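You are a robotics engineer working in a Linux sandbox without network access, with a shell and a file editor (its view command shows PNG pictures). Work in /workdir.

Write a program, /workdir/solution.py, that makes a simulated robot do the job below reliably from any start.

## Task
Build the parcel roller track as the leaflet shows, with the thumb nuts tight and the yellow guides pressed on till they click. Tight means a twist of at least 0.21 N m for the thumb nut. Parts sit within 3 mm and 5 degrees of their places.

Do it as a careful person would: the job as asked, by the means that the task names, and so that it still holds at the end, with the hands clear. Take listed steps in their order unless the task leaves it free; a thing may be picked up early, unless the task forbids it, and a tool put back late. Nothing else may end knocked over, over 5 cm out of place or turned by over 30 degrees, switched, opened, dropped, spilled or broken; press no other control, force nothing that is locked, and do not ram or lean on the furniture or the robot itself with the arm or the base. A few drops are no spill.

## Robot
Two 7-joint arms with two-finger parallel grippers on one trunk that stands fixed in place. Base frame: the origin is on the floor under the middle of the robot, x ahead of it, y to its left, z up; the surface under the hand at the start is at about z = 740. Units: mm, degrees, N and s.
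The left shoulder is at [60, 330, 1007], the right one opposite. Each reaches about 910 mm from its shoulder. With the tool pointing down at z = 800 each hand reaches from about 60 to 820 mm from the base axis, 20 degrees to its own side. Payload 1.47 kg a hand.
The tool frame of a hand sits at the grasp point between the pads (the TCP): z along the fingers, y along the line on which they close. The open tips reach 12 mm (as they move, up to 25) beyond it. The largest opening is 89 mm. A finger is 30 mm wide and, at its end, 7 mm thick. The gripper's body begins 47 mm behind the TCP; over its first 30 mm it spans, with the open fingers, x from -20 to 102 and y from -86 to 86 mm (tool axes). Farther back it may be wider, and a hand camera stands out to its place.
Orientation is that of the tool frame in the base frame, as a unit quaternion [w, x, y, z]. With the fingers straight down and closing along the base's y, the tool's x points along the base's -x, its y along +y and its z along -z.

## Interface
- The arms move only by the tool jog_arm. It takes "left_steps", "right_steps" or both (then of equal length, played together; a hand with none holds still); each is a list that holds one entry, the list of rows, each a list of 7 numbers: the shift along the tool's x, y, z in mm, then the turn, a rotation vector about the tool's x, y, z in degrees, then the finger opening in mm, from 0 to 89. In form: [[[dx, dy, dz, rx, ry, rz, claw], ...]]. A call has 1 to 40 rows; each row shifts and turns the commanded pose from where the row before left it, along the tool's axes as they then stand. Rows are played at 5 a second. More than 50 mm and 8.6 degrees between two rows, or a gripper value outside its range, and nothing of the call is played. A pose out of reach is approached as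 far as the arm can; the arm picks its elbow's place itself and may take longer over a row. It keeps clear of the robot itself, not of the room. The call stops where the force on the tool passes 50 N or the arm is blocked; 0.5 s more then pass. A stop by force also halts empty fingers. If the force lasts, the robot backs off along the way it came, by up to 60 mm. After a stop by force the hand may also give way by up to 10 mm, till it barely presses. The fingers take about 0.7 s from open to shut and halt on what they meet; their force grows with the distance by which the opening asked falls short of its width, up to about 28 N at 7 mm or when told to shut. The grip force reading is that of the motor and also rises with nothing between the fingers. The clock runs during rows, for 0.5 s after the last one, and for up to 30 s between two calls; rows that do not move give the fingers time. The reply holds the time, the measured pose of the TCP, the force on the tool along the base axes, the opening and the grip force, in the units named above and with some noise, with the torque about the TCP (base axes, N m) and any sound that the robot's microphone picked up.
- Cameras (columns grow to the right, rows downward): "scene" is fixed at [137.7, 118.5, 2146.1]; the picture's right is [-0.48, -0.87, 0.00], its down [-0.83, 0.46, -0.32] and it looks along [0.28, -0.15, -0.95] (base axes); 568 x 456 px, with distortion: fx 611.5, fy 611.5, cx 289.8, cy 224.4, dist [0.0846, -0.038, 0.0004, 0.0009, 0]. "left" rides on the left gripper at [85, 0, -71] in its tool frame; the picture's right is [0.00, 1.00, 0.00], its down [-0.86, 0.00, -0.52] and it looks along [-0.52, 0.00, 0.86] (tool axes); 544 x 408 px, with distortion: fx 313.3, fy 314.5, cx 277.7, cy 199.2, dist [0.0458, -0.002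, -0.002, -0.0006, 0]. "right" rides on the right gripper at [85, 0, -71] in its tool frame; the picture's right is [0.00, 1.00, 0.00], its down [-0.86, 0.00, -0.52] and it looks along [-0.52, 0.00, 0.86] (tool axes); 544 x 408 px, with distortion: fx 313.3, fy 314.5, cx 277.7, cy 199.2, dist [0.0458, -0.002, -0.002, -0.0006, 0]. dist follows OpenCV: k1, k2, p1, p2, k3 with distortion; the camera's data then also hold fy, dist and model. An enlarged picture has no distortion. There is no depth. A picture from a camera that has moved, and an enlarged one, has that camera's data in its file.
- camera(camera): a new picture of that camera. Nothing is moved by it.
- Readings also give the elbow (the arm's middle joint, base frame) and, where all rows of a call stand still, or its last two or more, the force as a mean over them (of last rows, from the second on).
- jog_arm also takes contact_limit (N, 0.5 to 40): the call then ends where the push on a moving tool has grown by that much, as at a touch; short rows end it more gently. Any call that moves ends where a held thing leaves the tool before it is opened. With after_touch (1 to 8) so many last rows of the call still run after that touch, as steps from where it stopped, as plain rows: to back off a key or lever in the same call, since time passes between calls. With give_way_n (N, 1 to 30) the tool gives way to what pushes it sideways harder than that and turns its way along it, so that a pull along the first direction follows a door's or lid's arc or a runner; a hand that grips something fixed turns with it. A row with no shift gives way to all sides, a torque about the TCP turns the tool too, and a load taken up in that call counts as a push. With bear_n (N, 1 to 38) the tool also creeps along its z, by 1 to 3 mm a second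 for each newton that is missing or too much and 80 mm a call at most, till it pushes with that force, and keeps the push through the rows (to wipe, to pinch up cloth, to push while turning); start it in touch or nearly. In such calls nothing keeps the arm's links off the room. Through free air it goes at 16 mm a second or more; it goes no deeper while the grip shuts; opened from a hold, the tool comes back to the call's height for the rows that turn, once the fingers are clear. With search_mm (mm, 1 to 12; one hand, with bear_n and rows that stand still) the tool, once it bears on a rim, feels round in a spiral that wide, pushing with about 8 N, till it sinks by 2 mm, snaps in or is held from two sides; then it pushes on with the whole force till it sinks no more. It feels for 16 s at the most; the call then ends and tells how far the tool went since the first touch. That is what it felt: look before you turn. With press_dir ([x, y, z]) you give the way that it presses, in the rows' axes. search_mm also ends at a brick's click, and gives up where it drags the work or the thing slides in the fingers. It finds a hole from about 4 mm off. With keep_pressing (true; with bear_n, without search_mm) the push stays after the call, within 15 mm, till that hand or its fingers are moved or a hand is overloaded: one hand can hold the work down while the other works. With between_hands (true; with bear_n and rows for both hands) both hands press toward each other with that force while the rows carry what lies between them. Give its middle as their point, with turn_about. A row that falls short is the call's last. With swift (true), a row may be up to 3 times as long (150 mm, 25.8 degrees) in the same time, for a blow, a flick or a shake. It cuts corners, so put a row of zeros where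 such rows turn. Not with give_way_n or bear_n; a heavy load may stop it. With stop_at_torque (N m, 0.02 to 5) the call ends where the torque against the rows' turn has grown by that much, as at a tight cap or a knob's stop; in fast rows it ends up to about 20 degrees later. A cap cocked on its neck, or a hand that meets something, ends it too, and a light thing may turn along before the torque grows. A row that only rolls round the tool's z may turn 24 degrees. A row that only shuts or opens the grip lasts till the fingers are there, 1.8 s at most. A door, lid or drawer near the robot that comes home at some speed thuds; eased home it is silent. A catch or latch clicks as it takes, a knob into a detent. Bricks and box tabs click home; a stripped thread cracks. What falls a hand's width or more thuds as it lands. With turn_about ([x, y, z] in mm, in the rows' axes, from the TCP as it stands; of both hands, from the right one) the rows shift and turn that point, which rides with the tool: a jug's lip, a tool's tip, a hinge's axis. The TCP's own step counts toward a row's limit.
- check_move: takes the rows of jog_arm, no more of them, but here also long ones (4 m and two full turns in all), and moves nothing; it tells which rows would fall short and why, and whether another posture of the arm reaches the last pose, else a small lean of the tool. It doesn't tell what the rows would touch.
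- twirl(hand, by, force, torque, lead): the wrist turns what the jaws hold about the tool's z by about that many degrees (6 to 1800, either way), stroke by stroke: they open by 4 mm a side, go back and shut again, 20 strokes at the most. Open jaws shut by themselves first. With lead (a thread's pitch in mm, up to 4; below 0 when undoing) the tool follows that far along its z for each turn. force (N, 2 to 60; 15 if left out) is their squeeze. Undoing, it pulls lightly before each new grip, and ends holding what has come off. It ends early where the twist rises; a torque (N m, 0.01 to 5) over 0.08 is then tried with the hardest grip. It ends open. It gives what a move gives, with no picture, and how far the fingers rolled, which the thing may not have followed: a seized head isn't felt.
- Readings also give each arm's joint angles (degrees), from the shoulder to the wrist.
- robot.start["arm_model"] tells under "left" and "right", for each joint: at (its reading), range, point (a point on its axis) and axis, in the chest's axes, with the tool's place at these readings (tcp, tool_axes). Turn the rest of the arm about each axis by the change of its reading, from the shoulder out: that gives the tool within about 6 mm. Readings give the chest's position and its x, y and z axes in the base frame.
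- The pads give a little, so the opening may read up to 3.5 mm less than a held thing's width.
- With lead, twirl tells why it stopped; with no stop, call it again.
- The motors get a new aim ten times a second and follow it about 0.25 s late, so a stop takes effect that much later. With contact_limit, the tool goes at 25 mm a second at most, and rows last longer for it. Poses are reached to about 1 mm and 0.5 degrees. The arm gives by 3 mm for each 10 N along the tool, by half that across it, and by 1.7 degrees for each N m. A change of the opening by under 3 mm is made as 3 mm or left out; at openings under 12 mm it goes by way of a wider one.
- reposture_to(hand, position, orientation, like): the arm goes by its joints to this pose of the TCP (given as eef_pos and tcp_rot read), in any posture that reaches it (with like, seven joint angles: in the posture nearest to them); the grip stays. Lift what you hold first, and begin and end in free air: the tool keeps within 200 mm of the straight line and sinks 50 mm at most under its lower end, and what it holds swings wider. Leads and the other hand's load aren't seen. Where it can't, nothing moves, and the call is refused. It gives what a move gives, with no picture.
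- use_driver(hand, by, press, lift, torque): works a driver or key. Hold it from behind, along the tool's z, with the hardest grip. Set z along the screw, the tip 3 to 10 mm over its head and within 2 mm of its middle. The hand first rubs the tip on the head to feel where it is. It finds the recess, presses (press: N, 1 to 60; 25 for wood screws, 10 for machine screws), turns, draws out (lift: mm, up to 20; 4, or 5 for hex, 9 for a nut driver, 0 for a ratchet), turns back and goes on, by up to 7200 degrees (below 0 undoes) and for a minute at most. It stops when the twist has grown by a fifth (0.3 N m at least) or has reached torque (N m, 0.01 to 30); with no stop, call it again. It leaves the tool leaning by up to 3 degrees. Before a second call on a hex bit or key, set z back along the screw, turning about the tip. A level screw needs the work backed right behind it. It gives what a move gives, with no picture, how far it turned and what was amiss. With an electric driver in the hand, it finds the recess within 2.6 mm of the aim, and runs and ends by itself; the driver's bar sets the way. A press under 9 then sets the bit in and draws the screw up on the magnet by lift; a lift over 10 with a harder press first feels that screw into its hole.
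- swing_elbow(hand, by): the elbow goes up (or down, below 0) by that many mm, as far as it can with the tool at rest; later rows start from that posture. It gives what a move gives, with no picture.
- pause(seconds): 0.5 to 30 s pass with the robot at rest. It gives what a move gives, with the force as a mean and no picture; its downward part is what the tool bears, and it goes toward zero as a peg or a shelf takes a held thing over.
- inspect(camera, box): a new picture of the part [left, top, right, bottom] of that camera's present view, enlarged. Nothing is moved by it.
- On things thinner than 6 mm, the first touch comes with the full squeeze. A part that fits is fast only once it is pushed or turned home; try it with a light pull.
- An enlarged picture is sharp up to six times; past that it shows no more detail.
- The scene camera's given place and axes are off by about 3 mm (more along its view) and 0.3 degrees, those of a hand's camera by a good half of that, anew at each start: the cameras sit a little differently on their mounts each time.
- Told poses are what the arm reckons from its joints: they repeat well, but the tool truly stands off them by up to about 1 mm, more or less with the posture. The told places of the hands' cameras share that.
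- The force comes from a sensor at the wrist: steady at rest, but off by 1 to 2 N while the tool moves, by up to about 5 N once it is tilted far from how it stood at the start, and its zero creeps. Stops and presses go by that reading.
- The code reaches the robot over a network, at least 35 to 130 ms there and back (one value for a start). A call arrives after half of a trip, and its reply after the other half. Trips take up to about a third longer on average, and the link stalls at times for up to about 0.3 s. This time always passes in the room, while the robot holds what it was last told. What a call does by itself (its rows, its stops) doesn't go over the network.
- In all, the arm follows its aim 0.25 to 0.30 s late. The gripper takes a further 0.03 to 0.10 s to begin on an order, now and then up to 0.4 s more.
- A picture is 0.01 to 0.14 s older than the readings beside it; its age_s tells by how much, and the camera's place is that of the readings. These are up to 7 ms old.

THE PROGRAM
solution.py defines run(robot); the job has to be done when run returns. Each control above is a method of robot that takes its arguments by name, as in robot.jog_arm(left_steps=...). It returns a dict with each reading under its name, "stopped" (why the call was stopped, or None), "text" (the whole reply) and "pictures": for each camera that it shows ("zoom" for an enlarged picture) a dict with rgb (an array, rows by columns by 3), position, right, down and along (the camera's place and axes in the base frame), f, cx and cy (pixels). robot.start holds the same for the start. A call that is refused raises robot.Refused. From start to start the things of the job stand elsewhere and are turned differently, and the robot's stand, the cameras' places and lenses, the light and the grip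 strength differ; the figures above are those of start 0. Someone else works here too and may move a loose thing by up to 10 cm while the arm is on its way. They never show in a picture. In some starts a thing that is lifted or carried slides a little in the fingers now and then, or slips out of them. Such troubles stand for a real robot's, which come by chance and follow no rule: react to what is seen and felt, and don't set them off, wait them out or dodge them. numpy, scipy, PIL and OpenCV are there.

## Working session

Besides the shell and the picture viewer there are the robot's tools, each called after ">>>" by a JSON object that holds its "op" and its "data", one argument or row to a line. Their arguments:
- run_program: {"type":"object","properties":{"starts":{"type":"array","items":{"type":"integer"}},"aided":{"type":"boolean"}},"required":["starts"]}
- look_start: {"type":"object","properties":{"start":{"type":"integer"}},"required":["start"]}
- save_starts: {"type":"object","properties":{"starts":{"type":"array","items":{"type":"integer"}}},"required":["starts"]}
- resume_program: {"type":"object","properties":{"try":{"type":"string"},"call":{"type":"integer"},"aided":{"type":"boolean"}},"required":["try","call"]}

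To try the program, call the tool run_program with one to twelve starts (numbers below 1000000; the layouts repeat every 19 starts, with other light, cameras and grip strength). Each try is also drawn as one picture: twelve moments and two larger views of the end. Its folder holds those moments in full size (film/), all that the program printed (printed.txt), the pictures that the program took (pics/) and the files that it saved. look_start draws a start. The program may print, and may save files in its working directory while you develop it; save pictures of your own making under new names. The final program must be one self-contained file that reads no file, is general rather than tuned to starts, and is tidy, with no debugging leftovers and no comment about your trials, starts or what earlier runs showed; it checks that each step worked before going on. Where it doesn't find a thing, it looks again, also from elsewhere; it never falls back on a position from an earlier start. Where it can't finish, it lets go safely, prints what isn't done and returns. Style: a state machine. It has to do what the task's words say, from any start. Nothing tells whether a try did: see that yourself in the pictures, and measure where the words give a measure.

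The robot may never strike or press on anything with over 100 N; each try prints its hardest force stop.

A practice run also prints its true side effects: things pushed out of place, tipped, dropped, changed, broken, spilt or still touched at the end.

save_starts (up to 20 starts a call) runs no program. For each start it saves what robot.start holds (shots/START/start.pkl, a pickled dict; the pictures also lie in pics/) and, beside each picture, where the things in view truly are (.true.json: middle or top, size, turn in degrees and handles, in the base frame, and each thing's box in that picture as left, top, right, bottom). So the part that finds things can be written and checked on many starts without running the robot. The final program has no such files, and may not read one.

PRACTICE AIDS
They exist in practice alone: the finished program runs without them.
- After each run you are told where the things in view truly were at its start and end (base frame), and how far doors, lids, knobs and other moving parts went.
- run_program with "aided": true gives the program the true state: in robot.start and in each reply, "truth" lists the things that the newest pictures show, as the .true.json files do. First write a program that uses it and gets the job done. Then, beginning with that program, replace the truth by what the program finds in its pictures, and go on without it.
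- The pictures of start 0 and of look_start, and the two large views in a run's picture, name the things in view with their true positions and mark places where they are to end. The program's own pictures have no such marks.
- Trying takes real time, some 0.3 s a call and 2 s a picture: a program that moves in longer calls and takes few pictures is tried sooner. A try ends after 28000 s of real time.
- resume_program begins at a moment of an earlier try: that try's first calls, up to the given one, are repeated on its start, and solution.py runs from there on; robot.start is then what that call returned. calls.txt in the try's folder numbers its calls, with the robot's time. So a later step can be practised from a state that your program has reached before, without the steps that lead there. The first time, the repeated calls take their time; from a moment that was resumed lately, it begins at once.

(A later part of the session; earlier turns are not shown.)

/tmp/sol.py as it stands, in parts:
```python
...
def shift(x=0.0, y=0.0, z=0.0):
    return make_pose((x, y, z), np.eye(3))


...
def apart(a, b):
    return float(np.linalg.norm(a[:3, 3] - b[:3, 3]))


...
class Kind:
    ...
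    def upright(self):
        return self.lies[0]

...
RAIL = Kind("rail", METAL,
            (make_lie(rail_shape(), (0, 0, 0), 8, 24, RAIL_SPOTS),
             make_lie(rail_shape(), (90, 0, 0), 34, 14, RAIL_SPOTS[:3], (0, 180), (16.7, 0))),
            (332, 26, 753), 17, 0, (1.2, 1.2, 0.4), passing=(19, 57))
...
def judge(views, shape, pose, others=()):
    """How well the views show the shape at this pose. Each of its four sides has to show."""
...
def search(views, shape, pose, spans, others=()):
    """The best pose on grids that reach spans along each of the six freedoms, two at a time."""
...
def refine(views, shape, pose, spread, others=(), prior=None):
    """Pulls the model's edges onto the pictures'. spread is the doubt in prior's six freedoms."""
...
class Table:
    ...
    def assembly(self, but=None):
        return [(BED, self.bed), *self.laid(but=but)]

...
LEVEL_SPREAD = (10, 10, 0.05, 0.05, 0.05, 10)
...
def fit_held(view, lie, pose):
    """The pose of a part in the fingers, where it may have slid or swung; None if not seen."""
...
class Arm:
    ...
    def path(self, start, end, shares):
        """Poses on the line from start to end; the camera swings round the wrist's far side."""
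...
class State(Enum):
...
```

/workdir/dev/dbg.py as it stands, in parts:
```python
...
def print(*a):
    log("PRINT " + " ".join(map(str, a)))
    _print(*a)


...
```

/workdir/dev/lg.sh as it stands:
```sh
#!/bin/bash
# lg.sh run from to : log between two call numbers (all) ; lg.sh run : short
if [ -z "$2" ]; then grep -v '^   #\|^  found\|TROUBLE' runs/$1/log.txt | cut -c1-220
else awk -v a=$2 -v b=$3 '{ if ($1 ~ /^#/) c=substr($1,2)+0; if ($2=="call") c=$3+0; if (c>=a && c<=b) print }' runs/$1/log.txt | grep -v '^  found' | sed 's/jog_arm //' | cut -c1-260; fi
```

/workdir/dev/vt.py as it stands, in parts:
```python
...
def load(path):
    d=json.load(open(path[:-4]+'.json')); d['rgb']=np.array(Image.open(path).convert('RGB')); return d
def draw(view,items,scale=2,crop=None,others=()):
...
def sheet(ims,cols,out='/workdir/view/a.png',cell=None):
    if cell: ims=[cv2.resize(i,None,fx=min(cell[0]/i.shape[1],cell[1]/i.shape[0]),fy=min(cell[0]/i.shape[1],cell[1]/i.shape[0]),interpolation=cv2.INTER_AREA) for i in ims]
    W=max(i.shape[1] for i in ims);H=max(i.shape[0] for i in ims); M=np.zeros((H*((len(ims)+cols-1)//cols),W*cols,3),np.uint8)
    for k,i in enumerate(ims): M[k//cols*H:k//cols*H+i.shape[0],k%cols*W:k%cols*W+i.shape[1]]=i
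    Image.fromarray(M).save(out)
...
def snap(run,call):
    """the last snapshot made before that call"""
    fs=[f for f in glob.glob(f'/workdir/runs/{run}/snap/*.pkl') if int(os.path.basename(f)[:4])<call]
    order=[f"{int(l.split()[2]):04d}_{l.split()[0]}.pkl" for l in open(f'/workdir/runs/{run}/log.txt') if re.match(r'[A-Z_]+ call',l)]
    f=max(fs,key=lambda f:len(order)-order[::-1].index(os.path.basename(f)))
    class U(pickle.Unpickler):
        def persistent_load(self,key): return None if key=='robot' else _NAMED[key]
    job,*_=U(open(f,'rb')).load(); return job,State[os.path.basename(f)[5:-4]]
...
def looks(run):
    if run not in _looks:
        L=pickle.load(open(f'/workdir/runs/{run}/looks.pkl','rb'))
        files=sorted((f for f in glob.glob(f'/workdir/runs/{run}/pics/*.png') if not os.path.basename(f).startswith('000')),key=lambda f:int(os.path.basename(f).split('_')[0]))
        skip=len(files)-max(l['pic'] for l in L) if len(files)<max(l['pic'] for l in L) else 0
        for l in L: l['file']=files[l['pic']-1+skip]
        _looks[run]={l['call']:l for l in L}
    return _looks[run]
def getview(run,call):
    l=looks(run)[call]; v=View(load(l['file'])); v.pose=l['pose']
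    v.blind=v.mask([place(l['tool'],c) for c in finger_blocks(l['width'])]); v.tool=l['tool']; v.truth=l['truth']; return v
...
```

>>> {"op": "run_program", "data": {
  "starts": [229,248,267,286,305,324,343,362]
}}

```text
start 229: the program ran to its end; ended at 116 s after 78 calls; force stops 0; side effects: none; picture: runs/041_start229/film.png
truly, at the start (base frame, mm): notched rail middle [685.0, -205.0, 766.0], turned 0.0 degrees; notched rail middle [685.0, -265.0, 766.0], turned 0.0 degrees; steel roller middle [773.0, 270.0, 761.0], turned -90.0 degrees; steel roller middle [597.0, 270.0, 761.0], turned -90.0 degrees; steel roller middle [773.0, 328.0, 761.0], turned -90.0 degrees; steel roller middle [597.0, 328.0, 761.0], turned -90.0 degrees; steel roller middle [773.0, 386.0, 761.0], turned -90.0 degrees; steel roller middle [597.0, 386.0, 761.0], turned -90.0 degrees; steel roller middle [773.0, 444.0, 761.0], turned -90.0 degrees; end stop middle [570.0, -110.0, 780.0], turned -90.0 degrees; side guide middle [685.0, -325.0, 759.0], turned 0.0 degrees; side guide middle [782.0, -353.0, 759.0], turned 180.0 degrees; thumb nut middle [586.0, 34.0, 767.0], turned 4.0 degrees; thumb nut middle [496.0, -87.0, 758.0], turned -170.0 degrees; thumb nut middle [528.0, 48.0, 767.0], turned 173.0 degrees; thumb nut middle [510.0, -17.0, 767.0], turned -161.0 degrees
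truly, at the end (base frame, mm): notched rail middle [800.0, 30.0, 773.0], turned -90.0 degrees; notched rail middle [685.0, -265.0, 766.0], turned 0.0 degrees; steel roller middle [773.0, 270.0, 761.0], turned -90.0 degrees; steel roller middle [597.0, 270.0, 761.0], turned -90.0 degrees; steel roller middle [773.0, 328.0, 761.0], turned -90.0 degrees; steel roller middle [597.0, 328.0, 761.0], turned -90.0 degrees; steel roller middle [773.0, 386.0, 761.0], turned -90.0 degrees; steel roller middle [597.0, 386.0, 761.0], turned -90.0 degrees; steel roller middle [773.0, 444.0, 761.0], turned -90.0 degrees; end stop middle [570.0, -110.0, 780.0], turned -90.0 degrees; side guide middle [685.0, -325.0, 759.0], turned 0.0 degrees; side guide middle [782.0, -353.0, 759.0], turned 180.0 degrees; thumb nut middle [586.0, 34.0, 767.0], turned 4.0 degrees; thumb nut middle [496.0, -87.0, 758.0], turned -170.0 degrees; thumb nut middle [528.0, 48.0, 767.0], turned 173.0 degrees; thumb nut middle [510.0, -17.0, 767.0], turned -161.0 degrees
t=116 calls=78 pics=41 cpu=26 troubles=0 done=x............... []

start 248: the program ran to its end; ended at 107 s after 77 calls; force stops 0; side effects: none; picture: runs/041_start248/film.png
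truly, at the start (base frame, mm): notched rail middle [685.0, -205.0, 766.0], turned 0.0 degrees; notched rail middle [685.0, -265.0, 766.0], turned 0.0 degrees; steel roller middle [773.0, 270.0, 761.0], turned -90.0 degrees; steel roller middle [597.0, 270.0, 761.0], turned -90.0 degrees; steel roller middle [773.0, 328.0, 761.0], turned -90.0 degrees; steel roller middle [597.0, 328.0, 761.0], turned -90.0 degrees; steel roller middle [773.0, 386.0, 761.0], turned -90.0 degrees; steel roller middle [597.0, 386.0, 761.0], turned -90.0 degrees; steel roller middle [773.0, 444.0, 761.0], turned -90.0 degrees; end stop middle [570.0, -110.0, 780.0], turned -90.0 degrees; side guide middle [685.0, -325.0, 759.0], turned 0.0 degrees; side guide middle [782.0, -353.0, 759.0], turned 180.0 degrees; thumb nut middle [586.0, 34.0, 767.0], turned 4.0 degrees; thumb nut middle [496.0, -87.0, 758.0], turned -170.0 degrees; thumb nut middle [528.0, 48.0, 767.0], turned 173.0 degrees; thumb nut middle [510.0, -17.0, 767.0], turned -161.0 degrees
truly, at the end (base frame, mm): notched rail middle [800.0, 31.0, 773.0], turned -90.0 degrees; notched rail middle [685.0, -265.0, 766.0], turned 0.0 degrees; steel roller middle [773.0, 270.0, 761.0], turned -90.0 degrees; steel roller middle [773.0, 328.0, 761.0], turned -90.0 degrees; steel roller middle [597.0, 328.0, 761.0], turned -90.0 degrees; steel roller middle [773.0, 386.0, 761.0], turned -90.0 degrees; steel roller middle [597.0, 386.0, 761.0], turned -90.0 degrees; steel roller middle [773.0, 444.0, 761.0], turned -90.0 degrees; end stop middle [570.0, -110.0, 780.0], turned -90.0 degrees; side guide middle [685.0, -325.0, 759.0], turned 0.0 degrees; side guide middle [782.0, -353.0, 759.0], turned 180.0 degrees; thumb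 nut middle [586.0, 34.0, 767.0], turned 4.0 degrees; thumb nut middle [496.0, -87.0, 758.0], turned -170.0 degrees; thumb nut middle [528.0, 48.0, 767.0], turned 173.0 degrees; thumb nut middle [510.0, -17.0, 767.0], turned -161.0 degrees; track bed middle [735.0, 30.0, 762.0], turned -90.0 degrees
t=107 calls=77 pics=41 cpu=22 troubles=0 done=x............... []

start 267: the program ran to its end; ended at 175 s after 119 calls; force stops 0; side effects: none; picture: runs/041_start267/film.png
truly, at the start (base frame, mm): notched rail middle [685.0, -205.0, 766.0], turned 0.0 degrees; notched rail middle [685.0, -265.0, 766.0], turned 0.0 degrees; steel roller middle [773.0, 270.0, 761.0], turned -90.0 degrees; steel roller middle [597.0, 270.0, 761.0], turned -90.0 degrees; steel roller middle [773.0, 328.0, 761.0], turned -90.0 degrees; steel roller middle [597.0, 328.0, 761.0], turned -90.0 degrees; steel roller middle [773.0, 386.0, 761.0], turned -90.0 degrees; steel roller middle [597.0, 386.0, 761.0], turned -90.0 degrees; steel roller middle [773.0, 444.0, 761.0], turned -90.0 degrees; end stop middle [570.0, -110.0, 780.0], turned -90.0 degrees; side guide middle [685.0, -325.0, 759.0], turned 0.0 degrees; side guide middle [782.0, -353.0, 759.0], turned 180.0 degrees; thumb nut middle [586.0, 34.0, 767.0], turned 4.0 degrees; thumb nut middle [496.0, -87.0, 758.0], turned -170.0 degrees; thumb nut middle [528.0, 48.0, 767.0], turned 173.0 degrees; thumb nut middle [510.0, -17.0, 767.0], turned -161.0 degrees
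truly, at the end (base frame, mm): notched rail middle [800.0, 31.0, 773.0], turned -90.0 degrees; notched rail middle [685.0, -265.0, 766.0], turned 0.0 degrees; steel roller middle [773.0, 270.0, 761.0], turned -90.0 degrees; steel roller middle [597.0, 270.0, 761.0], turned -90.0 degrees; steel roller middle [773.0, 328.0, 761.0], turned -90.0 degrees; steel roller middle [597.0, 328.0, 761.0], turned -90.0 degrees; steel roller middle [773.0, 386.0, 761.0], turned -90.0 degrees; steel roller middle [597.0, 386.0, 761.0], turned -90.0 degrees; steel roller middle [773.0, 444.0, 761.0], turned -90.0 degrees; end stop middle [570.0, -110.0, 780.0], turned -90.0 degrees; side guide middle [685.0, -325.0, 759.0], turned 0.0 degrees; side guide middle [782.0, -353.0, 759.0], turned 180.0 degrees; thumb nut middle [586.0, 34.0, 767.0], turned 4.0 degrees; thumb nut middle [496.0, -87.0, 758.0], turned -170.0 degrees; thumb nut middle [528.0, 48.0, 767.0], turned 173.0 degrees; thumb nut middle [510.0, -17.0, 767.0], turned -161.0 degrees
Trouble in PLACE: the left arm stopped: stopped in row 9 (left hand): the held thing left the tool; the commanded pose is now the measured one
t=175 calls=119 pics=64 cpu=42 troubles=1 done=x............... []

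start 286: the program ran to its end; ended at 118 s after 79 calls; force stops 0; side effects: none; picture: runs/041_start286/film.png
truly, at the start (base frame, mm): notched rail middle [685.0, -205.0, 766.0], turned 0.0 degrees; notched rail middle [685.0, -265.0, 766.0], turned 0.0 degrees; steel roller middle [773.0, 270.0, 761.0], turned -90.0 degrees; steel roller middle [597.0, 270.0, 761.0], turned -90.0 degrees; steel roller middle [773.0, 328.0, 761.0], turned -90.0 degrees; steel roller middle [597.0, 328.0, 761.0], turned -90.0 degrees; steel roller middle [773.0, 386.0, 761.0], turned -90.0 degrees; steel roller middle [597.0, 386.0, 761.0], turned -90.0 degrees; steel roller middle [773.0, 444.0, 761.0], turned -90.0 degrees; end stop middle [570.0, -110.0, 780.0], turned -90.0 degrees; side guide middle [685.0, -325.0, 759.0], turned 0.0 degrees; side guide middle [782.0, -353.0, 759.0], turned 180.0 degrees; thumb nut middle [586.0, 34.0, 767.0], turned 4.0 degrees; thumb nut middle [496.0, -87.0, 758.0], turned -170.0 degrees; thumb nut middle [528.0, 48.0, 767.0], turned 173.0 degrees; thumb nut middle [510.0, -17.0, 767.0], turned -161.0 degrees
truly, at the end (base frame, mm): notched rail middle [800.0, 30.0, 773.0], turned -90.0 degrees; notched rail middle [685.0, -265.0, 766.0], turned 0.0 degrees; steel roller middle [773.0, 270.0, 761.0], turned -90.0 degrees; steel roller middle [597.0, 270.0, 761.0], turned -90.0 degrees; steel roller middle [773.0, 328.0, 761.0], turned -90.0 degrees; steel roller middle [597.0, 328.0, 761.0], turned -90.0 degrees; steel roller middle [773.0, 386.0, 761.0], turned -90.0 degrees; steel roller middle [597.0, 386.0, 761.0], turned -90.0 degrees; steel roller middle [773.0, 444.0, 761.0], turned -90.0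 degrees; end stop middle [570.0, -110.0, 780.0], turned -90.0 degrees; side guide middle [685.0, -325.0, 759.0], turned 0.0 degrees; side guide middle [782.0, -353.0, 759.0], turned 180.0 degrees; thumb nut middle [586.0, 34.0, 767.0], turned 4.0 degrees; thumb nut middle [496.0, -87.0, 758.0], turned -170.0 degrees; thumb nut middle [528.0, 48.0, 767.0], turned 173.0 degrees; thumb nut middle [510.0, -17.0, 767.0], turned -161.0 degrees
t=118 calls=79 pics=41 cpu=23 troubles=0 done=x............... []

start 305: the program ran to its end; ended at 125 s after 102 calls; force stops 0; side effects: none; picture: runs/041_start305/film.png
truly, at the start (base frame, mm): notched rail middle [685.0, -205.0, 766.0], turned 0.0 degrees; notched rail middle [685.0, -265.0, 766.0], turned 0.0 degrees; steel roller middle [773.0, 270.0, 761.0], turned -90.0 degrees; steel roller middle [597.0, 270.0, 761.0], turned -90.0 degrees; steel roller middle [773.0, 328.0, 761.0], turned -90.0 degrees; steel roller middle [597.0, 328.0, 761.0], turned -90.0 degrees; steel roller middle [773.0, 386.0, 761.0], turned -90.0 degrees; steel roller middle [597.0, 386.0, 761.0], turned -90.0 degrees; steel roller middle [773.0, 444.0, 761.0], turned -90.0 degrees; end stop middle [570.0, -110.0, 780.0], turned -90.0 degrees; side guide middle [685.0, -325.0, 759.0], turned 0.0 degrees; side guide middle [782.0, -353.0, 759.0], turned 180.0 degrees; thumb nut middle [586.0, 34.0, 767.0], turned 4.0 degrees; thumb nut middle [496.0, -87.0, 758.0], turned -170.0 degrees; thumb nut middle [528.0, 48.0, 767.0], turned 173.0 degrees; thumb nut middle [510.0, -17.0, 767.0], turned -161.0 degrees
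truly, at the end (base frame, mm): notched rail middle [800.0, 31.0, 773.0], turned -90.0 degrees; notched rail middle [685.0, -265.0, 766.0], turned 0.0 degrees; steel roller middle [773.0, 270.0, 761.0], turned -90.0 degrees; steel roller middle [597.0, 270.0, 761.0], turned -90.0 degrees; steel roller middle [773.0, 328.0, 761.0], turned -90.0 degrees; steel roller middle [597.0, 328.0, 761.0], turned -90.0 degrees; steel roller middle [773.0, 386.0, 761.0], turned -90.0 degrees; steel roller middle [597.0, 386.0, 761.0], turned -90.0 degrees; steel roller middle [773.0, 444.0, 761.0], turned -90.0 degrees; end stop middle [570.0, -110.0, 780.0], turned -90.0 degrees; side guide middle [685.0, -325.0, 759.0], turned 0.0 degrees; side guide middle [782.0, -353.0, 759.0], turned 180.0 degrees; thumb nut middle [586.0, 34.0, 767.0], turned 4.0 degrees; thumb nut middle [496.0, -87.0, 758.0], turned -170.0 degrees; thumb nut middle [528.0, 48.0, 767.0], turned 173.0 degrees; thumb nut middle [510.0, -17.0, 767.0], turned -161.0 degrees
t=125 calls=102 pics=61 cpu=27 troubles=0 done=x............... []

start 324: the program ran to its end; ended at 253 s after 184 calls; force stops 0; side effects: none; picture: runs/041_start324/film.png
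truly, at the start (base frame, mm): notched rail middle [685.0, -205.0, 766.0], turned 0.0 degrees; notched rail middle [685.0, -265.0, 766.0], turned 0.0 degrees; steel roller middle [773.0, 270.0, 761.0], turned -90.0 degrees; steel roller middle [597.0, 270.0, 761.0], turned -90.0 degrees; steel roller middle [773.0, 328.0, 761.0], turned -90.0 degrees; steel roller middle [597.0, 328.0, 761.0], turned -90.0 degrees; steel roller middle [773.0, 386.0, 761.0], turned -90.0 degrees; steel roller middle [597.0, 386.0, 761.0], turned -90.0 degrees; steel roller middle [773.0, 444.0, 761.0], turned -90.0 degrees; end stop middle [570.0, -110.0, 780.0], turned -90.0 degrees; side guide middle [685.0, -325.0, 759.0], turned 0.0 degrees; side guide middle [782.0, -353.0, 759.0], turned 180.0 degrees; thumb nut middle [586.0, 34.0, 767.0], turned 4.0 degrees; thumb nut middle [496.0, -87.0, 758.0], turned -170.0 degrees; thumb nut middle [528.0, 48.0, 767.0], turned 173.0 degrees; thumb nut middle [510.0, -17.0, 767.0], turned -161.0 degrees
truly, at the end (base frame, mm): notched rail middle [606.0, -200.0, 766.0], turned 0.0 degrees; notched rail middle [800.0, 31.0, 773.0], turned 90.0 degrees; steel roller middle [773.0, 270.0, 761.0], turned -90.0 degrees; steel roller middle [597.0, 270.0, 761.0], turned -90.0 degrees; steel roller middle [773.0, 328.0, 761.0], turned -90.0 degrees; steel roller middle [597.0, 328.0, 761.0], turned -90.0 degrees; steel roller middle [773.0, 386.0, 761.0], turned -90.0 degrees; steel roller middle [597.0, 386.0, 761.0], turned -90.0 degrees; steel roller middle [773.0, 444.0, 761.0], turned -90.0 degrees; end stop middle [570.0, -110.0, 780.0], turned -90.0 degrees; side guide middle [685.0, -325.0, 759.0], turned 0.0 degrees; side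 guide middle [782.0, -353.0, 759.0], turned 180.0 degrees; thumb nut middle [586.0, 34.0, 767.0], turned 4.0 degrees; thumb nut middle [496.0, -87.0, 758.0], turned -170.0 degrees; thumb nut middle [528.0, 48.0, 767.0], turned 173.0 degrees; thumb nut middle [510.0, -17.0, 767.0], turned -161.0 degrees
Trouble in PLACE: the rail does not go into its place
t=253 calls=184 pics=77 cpu=39 troubles=1 done=x............... []

start 343: the program ran to its end; ended at 141 s after 107 calls; force stops 0; side effects: none; picture: runs/041_start343/film.png
truly, at the start (base frame, mm): notched rail middle [685.0, -205.0, 766.0], turned 0.0 degrees; notched rail middle [685.0, -265.0, 766.0], turned 0.0 degrees; steel roller middle [773.0, 270.0, 761.0], turned -90.0 degrees; steel roller middle [597.0, 270.0, 761.0], turned -90.0 degrees; steel roller middle [773.0, 328.0, 761.0], turned -90.0 degrees; steel roller middle [597.0, 328.0, 761.0], turned -90.0 degrees; steel roller middle [773.0, 386.0, 761.0], turned -90.0 degrees; steel roller middle [597.0, 386.0, 761.0], turned -90.0 degrees; steel roller middle [773.0, 444.0, 761.0], turned -90.0 degrees; end stop middle [570.0, -110.0, 780.0], turned -90.0 degrees; side guide middle [685.0, -325.0, 759.0], turned 0.0 degrees; side guide middle [782.0, -353.0, 759.0], turned 180.0 degrees; thumb nut middle [586.0, 34.0, 767.0], turned 4.0 degrees; thumb nut middle [496.0, -87.0, 758.0], turned -170.0 degrees; thumb nut middle [528.0, 48.0, 767.0], turned 173.0 degrees; thumb nut middle [510.0, -17.0, 767.0], turned -161.0 degrees
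truly, at the end (base frame, mm): notched rail middle [800.0, 30.0, 773.0], turned -90.0 degrees; notched rail middle [685.0, -265.0, 766.0], turned 0.0 degrees; steel roller middle [773.0, 270.0, 761.0], turned -90.0 degrees; steel roller middle [597.0, 270.0, 761.0], turned -90.0 degrees; steel roller middle [773.0, 328.0, 761.0], turned -90.0 degrees; steel roller middle [597.0, 328.0, 761.0], turned -90.0 degrees; steel roller middle [773.0, 386.0, 761.0], turned -90.0 degrees; steel roller middle [597.0, 386.0, 761.0], turned -90.0 degrees; steel roller middle [773.0, 444.0, 761.0], turned -90.0 degrees; end stop middle [570.0, -110.0, 780.0], turned -90.0 degrees; side guide middle [685.0, -325.0, 759.0], turned 0.0 degrees; side guide middle [782.0, -353.0, 759.0], turned 180.0 degrees; thumb nut middle [586.0, 34.0, 767.0], turned 4.0 degrees; thumb nut middle [496.0, -87.0, 758.0], turned -170.0 degrees; thumb nut middle [528.0, 48.0, 767.0], turned 173.0 degrees; thumb nut middle [510.0, -17.0, 767.0], turned -161.0 degrees
t=141 calls=107 pics=64 cpu=36 troubles=0 done=x............... []

start 362: the program ran to its end; ended at 133 s after 104 calls; force stops 0; side effects: none; picture: runs/041_start362/film.png
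truly, at the start (base frame, mm): notched rail middle [685.0, -205.0, 766.0], turned 0.0 degrees; notched rail middle [685.0, -265.0, 766.0], turned 0.0 degrees; steel roller middle [773.0, 270.0, 761.0], turned -90.0 degrees; steel roller middle [597.0, 270.0, 761.0], turned -90.0 degrees; steel roller middle [773.0, 328.0, 761.0], turned -90.0 degrees; steel roller middle [597.0, 328.0, 761.0], turned -90.0 degrees; steel roller middle [773.0, 386.0, 761.0], turned -90.0 degrees; steel roller middle [597.0, 386.0, 761.0], turned -90.0 degrees; steel roller middle [773.0, 444.0, 761.0], turned -90.0 degrees; end stop middle [570.0, -110.0, 780.0], turned -90.0 degrees; side guide middle [685.0, -325.0, 759.0], turned 0.0 degrees; side guide middle [782.0, -353.0, 759.0], turned 180.0 degrees; thumb nut middle [586.0, 34.0, 767.0], turned 4.0 degrees; thumb nut middle [496.0, -87.0, 758.0], turned -170.0 degrees; thumb nut middle [528.0, 48.0, 767.0], turned 173.0 degrees; thumb nut middle [510.0, -17.0, 767.0], turned -161.0 degrees
truly, at the end (base frame, mm): notched rail middle [800.0, 31.0, 773.0], turned -90.0 degrees; notched rail middle [685.0, -265.0, 766.0], turned 0.0 degrees; steel roller middle [773.0, 270.0, 761.0], turned -90.0 degrees; steel roller middle [597.0, 270.0, 761.0], turned -90.0 degrees; steel roller middle [773.0, 328.0, 761.0], turned -90.0 degrees; steel roller middle [597.0, 328.0, 761.0], turned -90.0 degrees; steel roller middle [773.0, 386.0, 761.0], turned -90.0 degrees; steel roller middle [597.0, 386.0, 761.0], turned -90.0 degrees; steel roller middle [773.0, 444.0, 761.0], turned -90.0 degrees; end stop middle [570.0, -110.0, 780.0], turned -90.0 degrees; side guide middle [685.0, -325.0, 759.0], turned 0.0 degrees; side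 guide middle [782.0, -353.0, 759.0], turned 180.0 degrees; thumb nut middle [586.0, 34.0, 767.0], turned 4.0 degrees; thumb nut middle [496.0, -87.0, 758.0], turned -170.0 degrees; thumb nut middle [528.0, 48.0, 767.0], turned 173.0 degrees; thumb nut middle [510.0, -17.0, 767.0], turned -161.0 degrees
t=132 calls=104 pics=61 cpu=27 troubles=0 done=x............... []
```

```bash
cd /workdir; for s in 229 248 267 286 305 324 343 362; do echo == $s; awk '/^APPROACH/{a=1} a' runs/041_start$s/log.txt | grep '^  plan\|^  held\|PRINT\|  laid' | cut -c1-150 | head -24; done
```

```text
== 229
  plan PLACE left cost 16.7 open 28 tool-in-part [-101.6, 0.0, 17.7, 180.0, -20.0, 0.0] grip [583.1, -205.1, 783.7, 180.0, -20.0, -0.0] goal [797.8, 3
  held [0.52, 0.63] change [-0.3, 1.2, -0.8, -0.0, 0.7, -0.0] pose [799.8, 31.3, 808.7, 8.9, 0.6, -90.0]
  laid rail match 0.59/237 off-home [0.2, -0.1, 0.0, -0.0, -0.0, 0.1] misfit [0.2 0.  0.1]
== 248
  plan PLACE left cost 16.8 open 28 tool-in-part [-101.6, 0.0, 17.7, 180.0, -20.0, 0.0] grip [583.3, -205.3, 783.7, -180.0, -20.0, 0.0] goal [798.8, 2
  held [0.6, 0.62] change [-0.3, 0.3, -0.5, 0.0, 0.6, -0.1] pose [799.6, 30.2, 810.2, 9.4, 0.7, -89.8]
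  laid rail match 0.64/237 off-home [-0.3, -0.2, 0.2, -0.0, 0.0, -0.0] misfit [0.3 0.2 0. ]
== 267
  plan PLACE left cost 16.7 open 28 tool-in-part [-101.6, 0.0, 17.7, 180.0, -20.0, 0.0] grip [582.4, -204.9, 783.7, -180.0, -20.0, 0.0] goal [798.6, 3
PRINT Trouble in PLACE: the left arm stopped: stopped in row 9 (left hand): the held thing left the tool; the commanded pose is now the measured one
  plan PLACE left cost 16.6 open 28 tool-in-part [-101.6, 0.0, 17.7, 180.0, -20.0, 0.0] grip [594.7, -184.7, 783.7, 180.0, -20.0, -4.8] goal [797.7, 3
  plan PLACE left cost 16.1 open 28 tool-in-part [-101.6, -0.0, 17.7, 180.0, -20.0, 0.0] grip [593.6, -185.8, 783.7, 180.0, -20.0, -5.0] goal [797.7, 
  held [0.21, 0.49] change [-1.7, 0.6, -12.3, 0.0, 0.8, -0.0] pose [800.8, 31.1, 800.2, 9.3, 0.1, -89.9]
  laid rail match 0.65/236 off-home [-0.2, -0.3, 0.1, -0.0, 0.2, -0.1] misfit [0.3 0.1 0.2]
== 286
  plan PLACE left cost 16.7 open 28 tool-in-part [-101.6, 0.0, 17.7, 180.0, -20.0, 0.0] grip [582.6, -206.9, 783.7, 180.0, -20.0, 0.0] goal [796.9, 30
  held [0.15, 0.58] change [0.2, -1.5, -6.5, 0.0, 3.8, 0.1] pose [796.7, 29.7, 802.7, 9.2, 3.7, -88.9]
  laid rail match 0.59/235 off-home [-0.0, -0.2, -0.0, -0.0, -0.3, 0.0] misfit [ 0.2 -0.   0.3]
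== 305
  plan PLACE left cost 16.8 open 28 tool-in-part [-101.6, 0.0, 17.7, 180.0, -20.0, 0.0] grip [584.9, -204.9, 783.7, 180.0, -20.0, 0.0] goal [798.5, 31
  held [0.58, 0.59] change [-1.1, 0.2, -0.3, 0.0, 0.3, -0.0] pose [798.2, 32.9, 809.2, 8.9, 0.1, -89.7]
  laid rail match 0.61/239 off-home [-0.5, -0.2, 0.4, 0.0, -0.1, -0.0] misfit [0.5 0.4 0.1]
== 324
  plan PLACE left cost 16.7 open 28 tool-in-part [-101.6, 0.0, 17.7, 180.0, -20.0, 0.0] grip [584.1, -204.3, 783.7, 180.0, -20.0, -0.0] goal [798.6, 3
  held [0.26, 0.51] change [8.2, -0.3, -0.2, 0.0, 0.4, -0.0] pose [798.3, 21.8, 809.5, 9.1, 0.3, -89.7]
  held [0.51, 0.52] change [-0.4, -0.1, -0.4, 0.0, 0.1, -0.0] pose [797.2, 29.6, 799.5, 8.9, 0.1, -90.2]
  held [0.55, 0.56] change [0.2, 0.2, -0.4, -0.0, 0.3, -0.1] pose [797.5, 30.7, 799.4, 8.9, 0.3, -90.3]
  held [0.53, 0.54] change [0.2, -0.1, -0.4, 0.0, 0.3, 0.0] pose [798.1, 27.8, 799.7, 9.1, 0.4, -89.7]
  held [0.54, 0.54] change [-0.1, -0.1, -0.4, 0.0, 0.2, 0.0] pose [797.2, 29.2, 799.6, 9.0, 0.2, -89.7]
  held [0.54, 0.55] change [-0.2, 0.1, -0.5, -0.0, -0.0, -0.1] pose [798.5, 29.3, 800.3, 9.0, -0.2, -90.2]
  held [0.57, 0.57] change [0.2, 0.1, -0.2, -0.0, 0.3, -0.0] pose [798.4, 29.3, 799.5, 8.9, 0.1, -90.2]
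  held [0.52, 0.53] change [-0.2, 0.0, -0.5, -0.0, 0.1, 0.0] pose [798.5, 29.8, 799.2, 9.3, 0.2, -89.6]
  held [0.52, 0.57] change [0.1, 0.0, -0.5, 0.0, 0.5, 0.0] pose [797.2, 30.7, 799.3, 9.2, 0.5, -89.9]
  held [0.51, 0.53] change [0.3, 0.1, -0.6, -0.0, 0.2, 0.0] pose [799.7, 29.8, 799.1, 9.1, 0.3, -89.9]
  held [0.53, 0.53] change [0.0, -0.2, -0.3, -0.0, 0.1, 0.1] pose [796.0, 27.9, 799.1, 8.9, -0.0, -90.2]
  held [0.51, 0.52] change [-0.0, -0.2, -0.1, 0.0, 0.4, 0.0] pose [798.5, 28.1, 800.2, 9.0, 0.3, -90.1]
  held [0.48, 0.49] change [0.3, 0.4, -0.5, -0.0, 0.1, -0.1] pose [797.9, 30.3, 799.4, 8.9, 0.1, -90.7]
PRINT Trouble in PLACE: the rail does not go into its place
  held [0.32, 0.45] change [-1.0, -0.2, -0.3, -0.0, -1.2, -0.1] pose [645.0, -200.4, 789.4, -0.1, -1.0, 0.0]
  plan PLACE right cost 19.7 open 28 tool-in-part [-104.6, 0.0, 18.3, 180.0, -30.0, 0.0] grip [579.4, -262.5, 784.3, 180.0, -30.0, 0.1] goal [797.2, 2
  plan PLACE right cost 19.2 open 28 tool-in-part [-104.6, -0.0, 18.3, 180.0, -30.0, 0.0] grip [579.6, -265.2, 784.3, 180.0, -30.0, 0.0] goal [797.2, 
  held [0.56, 0.6] change [0.2, 0.3, -0.5, -0.0, 0.3, -0.0] pose [796.8, 29.8, 809.0, -10.3, 0.4, 89.8]
  laid rail match 0.54/227 off-home [0.1, -0.3, -0.0, -0.0, 0.2, -0.0] misfit [ 0.3 -0.   0.2]
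== 343
  plan PLACE left cost 17.6 open 28 tool-in-part [-104.6, -0.0, 18.3, 180.0, -30.0, 0.0] grip [579.7, -205.0, 784.3, -180.0, -30.0, 0.0] goal [799.3, 
  plan PLACE left cost 18.2 open 28 tool-in-part [-66.6, 0.0, 18.3, 180.0, -30.0, 0.0] grip [617.7, -205.0, 784.3, -180.0, -30.0, 0.0] goal [799.0, 30
  plan PLACE left cost 17.6 open 28 tool-in-part [-104.6, -0.0, 18.3, 180.0, -30.0, 0.0] grip [560.7, -179.1, 784.3, 180.0, -30.0, -0.8] goal [799.3, 
  plan PLACE left cost 17.6 open 28 tool-in-part [-104.6, -0.0, 18.3, 180.0, -30.0, 0.0] grip [560.8, -179.3, 784.3, -180.0, -30.0, -0.8] goal [799.3,
  held [0.35, 0.54] change [2.0, 0.3, -6.1, -0.0, 3.0, -0.0] pose [800.8, 28.2, 803.9, 9.1, 3.1, -89.5]
  laid rail match 0.64/239 off-home [0.0, -0.3, 0.2, 0.0, -0.0, 0.0] misfit [0.3 0.2 0. ]
== 362
  plan PLACE left cost 17.6 open 28 tool-in-part [-104.6, -0.0, 18.3, 180.0, -30.0, 0.0] grip [580.1, -204.8, 784.3, -180.0, -30.0, -0.1] goal [800.1,
  held [0.42, 0.47] change [0.1, 0.1, -0.8, 0.0, -0.2, -0.0] pose [799.7, 28.3, 808.0, 9.1, -0.1, -89.8]
  laid rail match 0.55/238 off-home [-0.1, -0.3, 0.5, -0.0, 0.3, -0.0] misfit [0.3 0.5 0.3]
```

```bash
cd /workdir; dev/lg.sh 041_start324 70 125 | grep -v 'camera' | sed 's/stopped in row.*//; s/{.contact_limit.: //' | cut -c1-150 | head -70
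```

```text
   #73 t=86.1 reposture_to r n=0  p=[260.5, -519.9, 999.8] F=[0.4, -0.1, -0.1] T=[0.01, 0.07, -0.01] w=88.9  
   #74 t=88.6 reposture_to l n=0  p=[593.9, 461.5, 1135.3] F=[0.2, 0.2, 0.4] T=[-0.05, 0.1, -0.04] w=88.9  
   #85 t=92.7 reposture_to l n=0  p=[260.4, 519.5, 1000.4] F=[0.1, 0.2, 0.0] T=[-0.04, 0.03, -0.01] w=88.9  
CHOOSE call 85 t=93 cpu=23 slot 0 
LOOK call 85 t=93 cpu=23 slot 1 rail
  plan PLACE left cost 17.1 open 28 tool-in-part [-101.6, 0.0, 17.7, 180.0, -20.0, 0.0] grip [582.3, -202.7, 783.7, 180.0, -20.0, 0.1] goal [798.6, 30
   #86 t=99.1 reposture_to l n=0  p=[387.0, -20.7, 960.2] F=[0.2, -0.1, 0.1] T=[0.01, 0.05, 0.0] w=88.9  
   #87 t=102.0 l n=11  p=[553.1, -202.1, 996.7] F=[0.0, 0.2, 0.4] T=[-0.03, 0.1, -0.09] w=88.9  
  closely rail lie 0 match 0.54/206 [685.7, -204.4, 766.0, -0.0, -0.0, -0.0] from [685.7, -204.4, 766.0, -0.0, -0.0, -0.0]
APPROACH call 88 t=102 cpu=26 slot 1 rail
  plan PLACE left cost 16.7 open 28 tool-in-part [-101.6, 0.0, 17.7, 180.0, -20.0, 0.0] grip [584.1, -204.3, 783.7, 180.0, -20.0, -0.0] goal [798.6, 3
   #89 t=108.3 l n=6  p=[584.0, -204.4, 847.7] F=[0.2, 0.3, 0.3] T=[-0.04, 0.08, -0.03] w=27.5  
  closely rail lie 0 match 0.35/353 [685.6, -205.2, 766.0, 0.0, -0.0, 0.3] from [680.1, -206.0, 766.0, -0.0, -0.0, -0.2]
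GRIP call 90 t=108 cpu=27 slot 1 rail
   #91 t=110.2 l n=3  p=[583.8, -205.7, 812.8] F=[0.1, 0.2, 0.4] T=[-0.03, 0.07, -0.03] w=27.5  
   #92 t=112.5 l n=8 4.0} p=[584.4, -206.4, 783.8] F=[0.1, 0.2, 0.2] T=[-0.03, 0.05, -0.03] w=27.5  
   #93 t=114.0 l n=2  p=[584.4, -206.4, 783.9] F=[0.1, -0.3, 0.2] T=[-0.04, -0.17, -0.03] w=7.9  
   #94 t=115.4 l n=4 np.float64(7.2)} p=[584.3, -205.7, 796.1] F=[0.4, 0.3, -2.5] T=[-0.05, 0.26, -0.03] w=7.9  
PLACE call 94 t=115 cpu=27 slot 1 rail
   #95 t=121.4 l n=25  p=[795.3, 131.2, 827.2] F=[0.1, 0.0, -2.2] T=[0.18, 0.07, -0.01] w=7.9  
  held [0.26, 0.51] change [8.2, -0.3, -0.2, 0.0, 0.4, -0.0] pose [798.3, 21.8, 809.5, 9.1, 0.3, -89.7]
  track match 0.77/30 change [1.42, -0.87, -0.23, 0.0, 0.0, 0.03] bed [734.1, 29.3, 755.7, 0.0, -0.0, -89.9]
   #97 t=123.2 l n=4  p=[794.8, 138.3, 810.0] F=[-0.5, -0.3, -2.7] T=[0.2, -0.02, 0.02] w=7.9  
   #98 t=124.4 l n=15 3.0} p=[795.1, 138.6, 809.3] F=[-0.1, -0.1, -2.0] T=[0.22, 0.04, -0.01] w=7.9 
   #99 t=125.6 l n=3 7.0} p=[795.3, 138.8, 816.9] F=[0.1, 0.0, -2.5] T=[0.19, 0.05, -0.02] w=7.9  
  held [0.51, 0.52] change [-0.4, -0.1, -0.4, 0.0, 0.1, -0.0] pose [797.2, 29.6, 799.5, 8.9, 0.1, -90.2]
  track match 0.71/27 change [-0.31, -0.17, 0.03, -0.0, 0.0, -0.03] bed [733.9, 29.6, 755.7, 0.0, -0.0, -90.0]
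   #101 t=126.9 l n=2  p=[795.1, 139.9, 811.1] F=[0.2, 0.0, -2.5] T=[0.19, 0.08, -0.02] w=7.9  
   #102 t=128.2 l n=15 3.0} p=[794.6, 140.0, 808.9] F=[0.2, 0.0, -2.2] T=[0.19, 0.07, -0.01] w=7.9 
   #103 t=129.3 l n=14 3.0} p=[795.7, 140.2, 809.0] F=[0.1, -0.1, -2.1] T=[0.22, 0.07, -0.01] w=7.9 
   #104 t=130.6 l n=3 7.0} p=[795.4, 140.1, 816.8] F=[0.0, -0.2, -2.1] T=[0.22, 0.06, -0.02] w=7.9  
  held [0.55, 0.56] change [0.2, 0.2, -0.4, -0.0, 0.3, -0.1] pose [797.5, 30.7, 799.4, 8.9, 0.3, -90.3]
  track match 0.69/26 change [0.25, 0.34, 0.03, -0.0, 0.0, -0.02] bed [734.3, 29.4, 755.8, 0.0, -0.0, -90.0]
   #106 t=131.9 l n=2  p=[795.9, 137.5, 810.3] F=[-0.1, -0.2, -2.3] T=[0.21, 0.05, 0.01] w=7.9  
   #107 t=133.2 l n=15 3.0} p=[795.6, 137.2, 808.7] F=[0.1, -0.1, -1.8] T=[0.23, 0.11, -0.01] w=7.9 
   #108 t=134.4 l n=14 3.0} p=[795.2, 137.4, 808.2] F=[-0.1, -0.1, -1.9] T=[0.24, 0.07, 0.0] w=7.9 
   #109 t=135.6 l n=3 7.0} p=[795.1, 137.4, 817.3] F=[0.2, -0.1, -2.3] T=[0.2, 0.08, -0.04] w=7.9  
  held [0.53, 0.54] change [0.2, -0.1, -0.4, 0.0, 0.3, 0.0] pose [798.1, 27.8, 799.7, 9.1, 0.4, -89.7]
  track match 0.73/27 change [0.05, -0.11, 0.0, 0.0, 0.0, -0.02] bed [734.2, 29.3, 755.8, 0.0, -0.0, -90.0]
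   #111 t=136.9 l n=2  p=[794.3, 139.1, 810.7] F=[0.1, 0.0, -2.2] T=[0.2, 0.06, -0.01] w=7.9  
   #112 t=138.2 l n=15 3.0} p=[794.3, 139.1, 808.3] F=[0.3, -0.1, -2.2] T=[0.22, 0.09, -0.02] w=7.9 
   #113 t=139.4 l n=14 3.0} p=[794.2, 139.2, 807.8] F=[0.1, -0.1, -2.0] T=[0.22, 0.08, -0.02] w=7.9 
   #114 t=140.7 l n=3 7.0} p=[794.1, 138.8, 816.8] F=[0.1, -0.2, -2.4] T=[0.2, 0.08, -0.02] w=7.9  
  held [0.54, 0.54] change [-0.1, -0.1, -0.4, 0.0, 0.2, 0.0] pose [797.2, 29.2, 799.6, 9.0, 0.2, -89.7]
  track match 0.71/27 change [-0.02, -0.15, 0.0, 0.0, -0.0, 0.01] bed [734.0, 29.3, 755.8, 0.0, -0.0, -90.0]
   #116 t=142.0 l n=2  p=[796.2, 138.7, 810.7] F=[0.0, 0.0, -2.3] T=[0.2, 0.06, -0.02] w=7.9  
   #117 t=143.3 l n=15 3.0} p=[796.1, 139.0, 808.3] F=[0.1, 0.0, -2.2] T=[0.19, 0.08, -0.02] w=7.9 
   #118 t=144.5 l n=14 3.0} p=[796.1, 139.0, 808.1] F=[-0.1, -0.1, -2.1] T=[0.22, 0.04, -0.01] w=7.9 
   #119 t=145.7 l n=3 7.0} p=[796.1, 138.8, 817.2] F=[0.1, -0.1, -2.5] T=[0.19, 0.05, -0.02] w=7.9  
  held [0.54, 0.55] change [-0.2, 0.1, -0.5, -0.0, -0.0, -0.1] pose [798.5, 29.3, 800.3, 9.0, -0.2, -90.2]
  track match 0.72/28 change [-0.19, 0.36, -0.01, -0.0, 0.0, 0.01] bed [734.4, 29.5, 755.8, 0.0, -0.0, -90.0]
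   #121 t=147.0 l n=2  p=[795.8, 139.1, 811.0] F=[0.2, 0.0, -2.3] T=[0.19, 0.07, -0.03] w=7.9  
   #122 t=148.3 l n=15 3.0} p=[795.6, 139.0, 808.2] F=[0.0, 0.1, -2.2] T=[0.18, 0.06, -0.02] w=7.9 
   #123 t=149.6 l n=13 3.0} p=[795.5, 139.0, 807.8] F=[0.0, -0.1, -1.8] T=[0.23, 0.08, -0.02] w=7.9 
   #124 t=151.0 l n=4 7.0} p=[796.0, 139.0, 816.6] F=[0.0, -0.3, -2.2] T=[0.23, 0.05, -0.02] w=7.9  
  held [0.57, 0.57] change [0.2, 0.1, -0.2, -0.0, 0.3, -0.0] pose [798.4, 29.3, 799.5, 8.9, 0.1, -90.2]
  track match 0.70/28 change [0.09, -0.01, 0.1, -0.0, 0.0, -0.02] bed [734.4, 29.4, 755.9, 0.0, 0.0, -90.0]
```

```bash
cd /workdir; cat > /tmp/a.py <<'E'
import sys; sys.path.insert(0,'/workdir/dev')
from vt import *
run='041_start324'
ims=[]
L=looks(run); print(list(L))
for c in (90,96,100):
    v=getview(run,c); job,state=snap(run,c)
    if job.held is None: items=[(RAIL.upright.shape,shift(685,-205,766))]
    else:
        p=v.tool@job.held; f=fit_held(v,RAIL.upright,p); items=[(RAIL.upright.shape,f)]
    ims.append(draw(v,items,scale=2)[:620,300:800])
    ims.append(draw(v,[],scale=2)[:620,300:800])
sheet([ims[k] for k in (0,2,4,1,3,5)],3)
E
python /tmp/a.py
```

```text
[35, 88, 90, 96, 100, 105, 110, 115, 120, 125, 130, 135, 140, 145, 150, 155, 162, 171, 173, 179, 184]
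```

View /workdir/view/a.png

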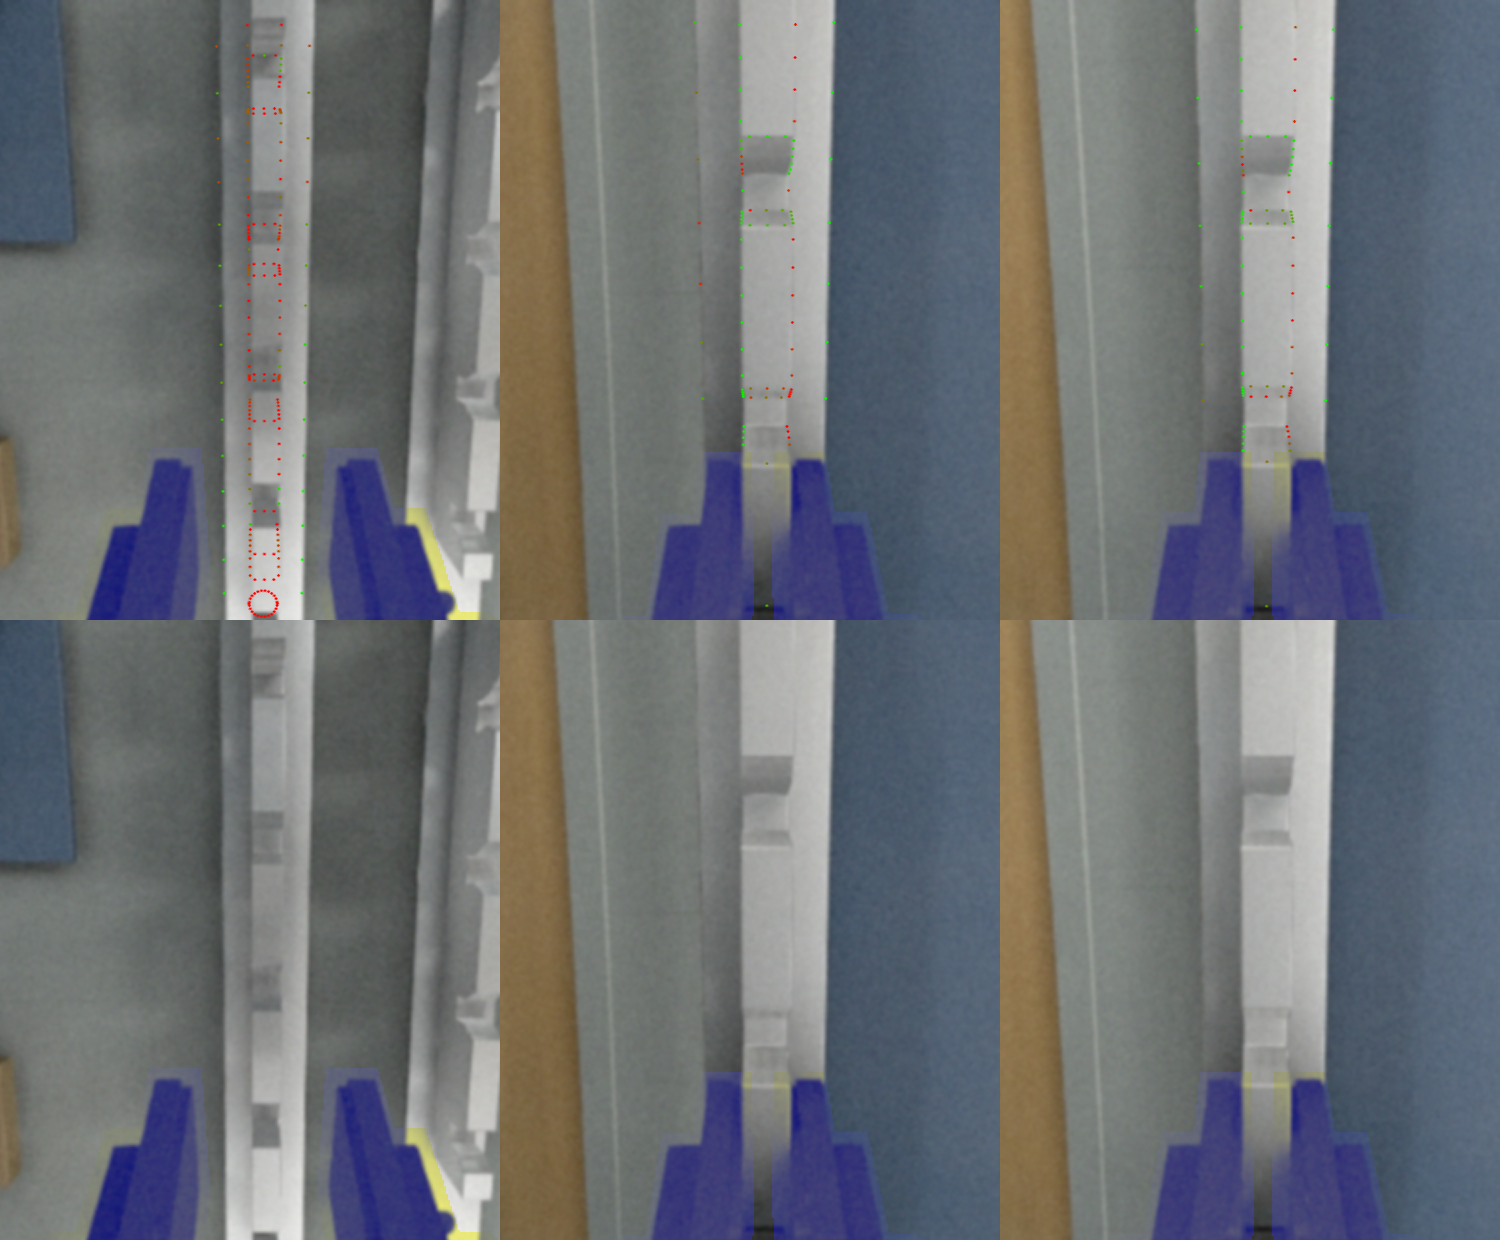

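```bash
cd /workdir; cat > /tmp/b.py <<'E'
import sys,collections; sys.path.insert(0,'/workdir/dev')
from vt import *
S=collections.defaultdict(list)
for run in sys.argv[1:]:
  for c in looks(run):
    job,state=snap(run,c)
    if state is not State.APPROACH: continue
    v=getview(run,c); T=job.table; part=job.part; shape=part.lie.shape; others=T.assembly()
    f=refine([v],shape,search([v],shape,part.pose,(5,5,0,0,0,2),others),(3,*LEVEL_SPREAD[1:]),others)
    before=judge([job.close_up],shape,part.pose,others).match
    S[part.kind.name].append((round(f.match,2),round(before,2),round(f.match/max(before,.01),2),round(apart(f.pose,part.pose),1),run[4:],c))
pickle.dump(dict(S),open(f'/tmp/app_{sys.argv[1]}.pkl','wb'))
E
(python /tmp/b.py $(ls runs | grep '^038\|^041') & python /tmp/b.py $(ls runs | grep '^040\|^037'); wait)
python - <<'E'
import pickle,glob,collections,numpy as np
S=collections.defaultdict(list)
for f in glob.glob('/tmp/app_*.pkl'):
    for k,v in pickle.load(open(f,'rb')).items(): S[k]+=v
for k,v in S.items():
    print(k,len(v),np.percentile([r[0] for r in v],[5,25,50]))
    for r in sorted(v,key=lambda r:r[2])[:12]: print('   ',*r)
E
```

```text
rail 72 [0.5765 0.65   0.69  ]
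    0.1 0.64 0.16 5.6 start343 90
    0.3 0.54 0.54 5.8 start324 90
    0.56 0.6 0.94 0.0 start207 81
    0.59 0.61 0.97 1.3 start210 502
    0.59 0.58 1.0 0.4 start362 90
    0.62 0.6 1.02 0.9 start210 572
    0.69 0.65 1.07 0.6 start200 114
    0.69 0.64 1.08 0.6 start267 108
    0.66 0.62 1.08 0.7 start44 81
    0.69 0.63 1.08 0.9 start61 66
    0.64 0.6 1.08 0.6 start215 90
    0.77 0.7 1.1 1.2 start206 90
thumb nut 116 [0.585 0.66  0.695]
    0.03 0.7 0.04 1.7 start44 273
    0.53 0.77 0.68 0.6 start208 184
    0.6 0.76 0.78 0.5 start134 184
    0.63 0.78 0.81 1.0 start210 705
    0.67 0.8 0.84 0.7 start200 385
    0.67 0.79 0.84 0.8 start153 184
    0.66 0.78 0.84 0.2 start219 293
    0.62 0.65 0.95 0.3 start201 271
    0.67 0.69 0.96 1.0 start201 98
    0.67 0.69 0.97 0.8 start208 98
    0.67 0.69 0.97 0.2 start211 354
    0.65 0.67 0.97 0.5 start213 356
roller 207 [0.39 0.45 0.48]
    0.3 0.54 0.56 0.4 start153 571
    0.33 0.48 0.68 1.1 start205 481
    0.28 0.36 0.76 0.3 start214 651
    0.34 0.44 0.78 0.2 start200 624
    0.38 0.46 0.81 0.3 start207 484
    0.42 0.51 0.82 0.5 start61 466
    0.37 0.44 0.84 0.2 start220 483
    0.39 0.44 0.87 0.4 start205 450
    0.44 0.51 0.87 0.2 start213 684
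    0.42 0.48 0.88 0.2 start207 520
    0.37 0.42 0.89 0.3 start200 720
    0.34 0.38 0.9 0.4 start153 444
side guide 69 [0.328 0.57  0.64 ]
    0.35 0.71 0.49 0.3 start208 562
    0.44 0.77 0.57 0.5 start203 671
    0.47 0.81 0.57 1.4 start212 589
    0.44 0.74 0.6 1.4 start219 585
    0.52 0.8 0.65 2.1 start200 740
    0.57 0.81 0.7 1.7 start202 617
    0.53 0.74 0.72 3.1 start204 636
    0.6 0.82 0.73 0.2 start216 593
    0.57 0.78 0.73 2.8 start218 629
    0.61 0.83 0.74 2.9 start206 732
    0.6 0.81 0.74 3.7 start209 578
    0.63 0.85 0.75 2.3 start54 749
end stop 28 [0.5675 0.66   0.68  ]
    0.6 0.66 0.91 0.1 start61 653
    0.55 0.52 1.05 0.4 start203 774
    0.67 0.64 1.05 0.4 start217 666
    0.67 0.64 1.06 0.6 start201 720
    0.67 0.63 1.07 0.3 start200 802
    0.72 0.67 1.07 0.1 start214 745
    0.55 0.52 1.07 0.3 start218 658
    0.62 0.57 1.08 0.1 start134 619
    0.69 0.63 1.1 0.3 start220 693
    0.68 0.61 1.11 0.3 start153 783
    0.68 0.61 1.11 0.5 start215 651
    0.69 0.62 1.12 0.1 start207 651
```

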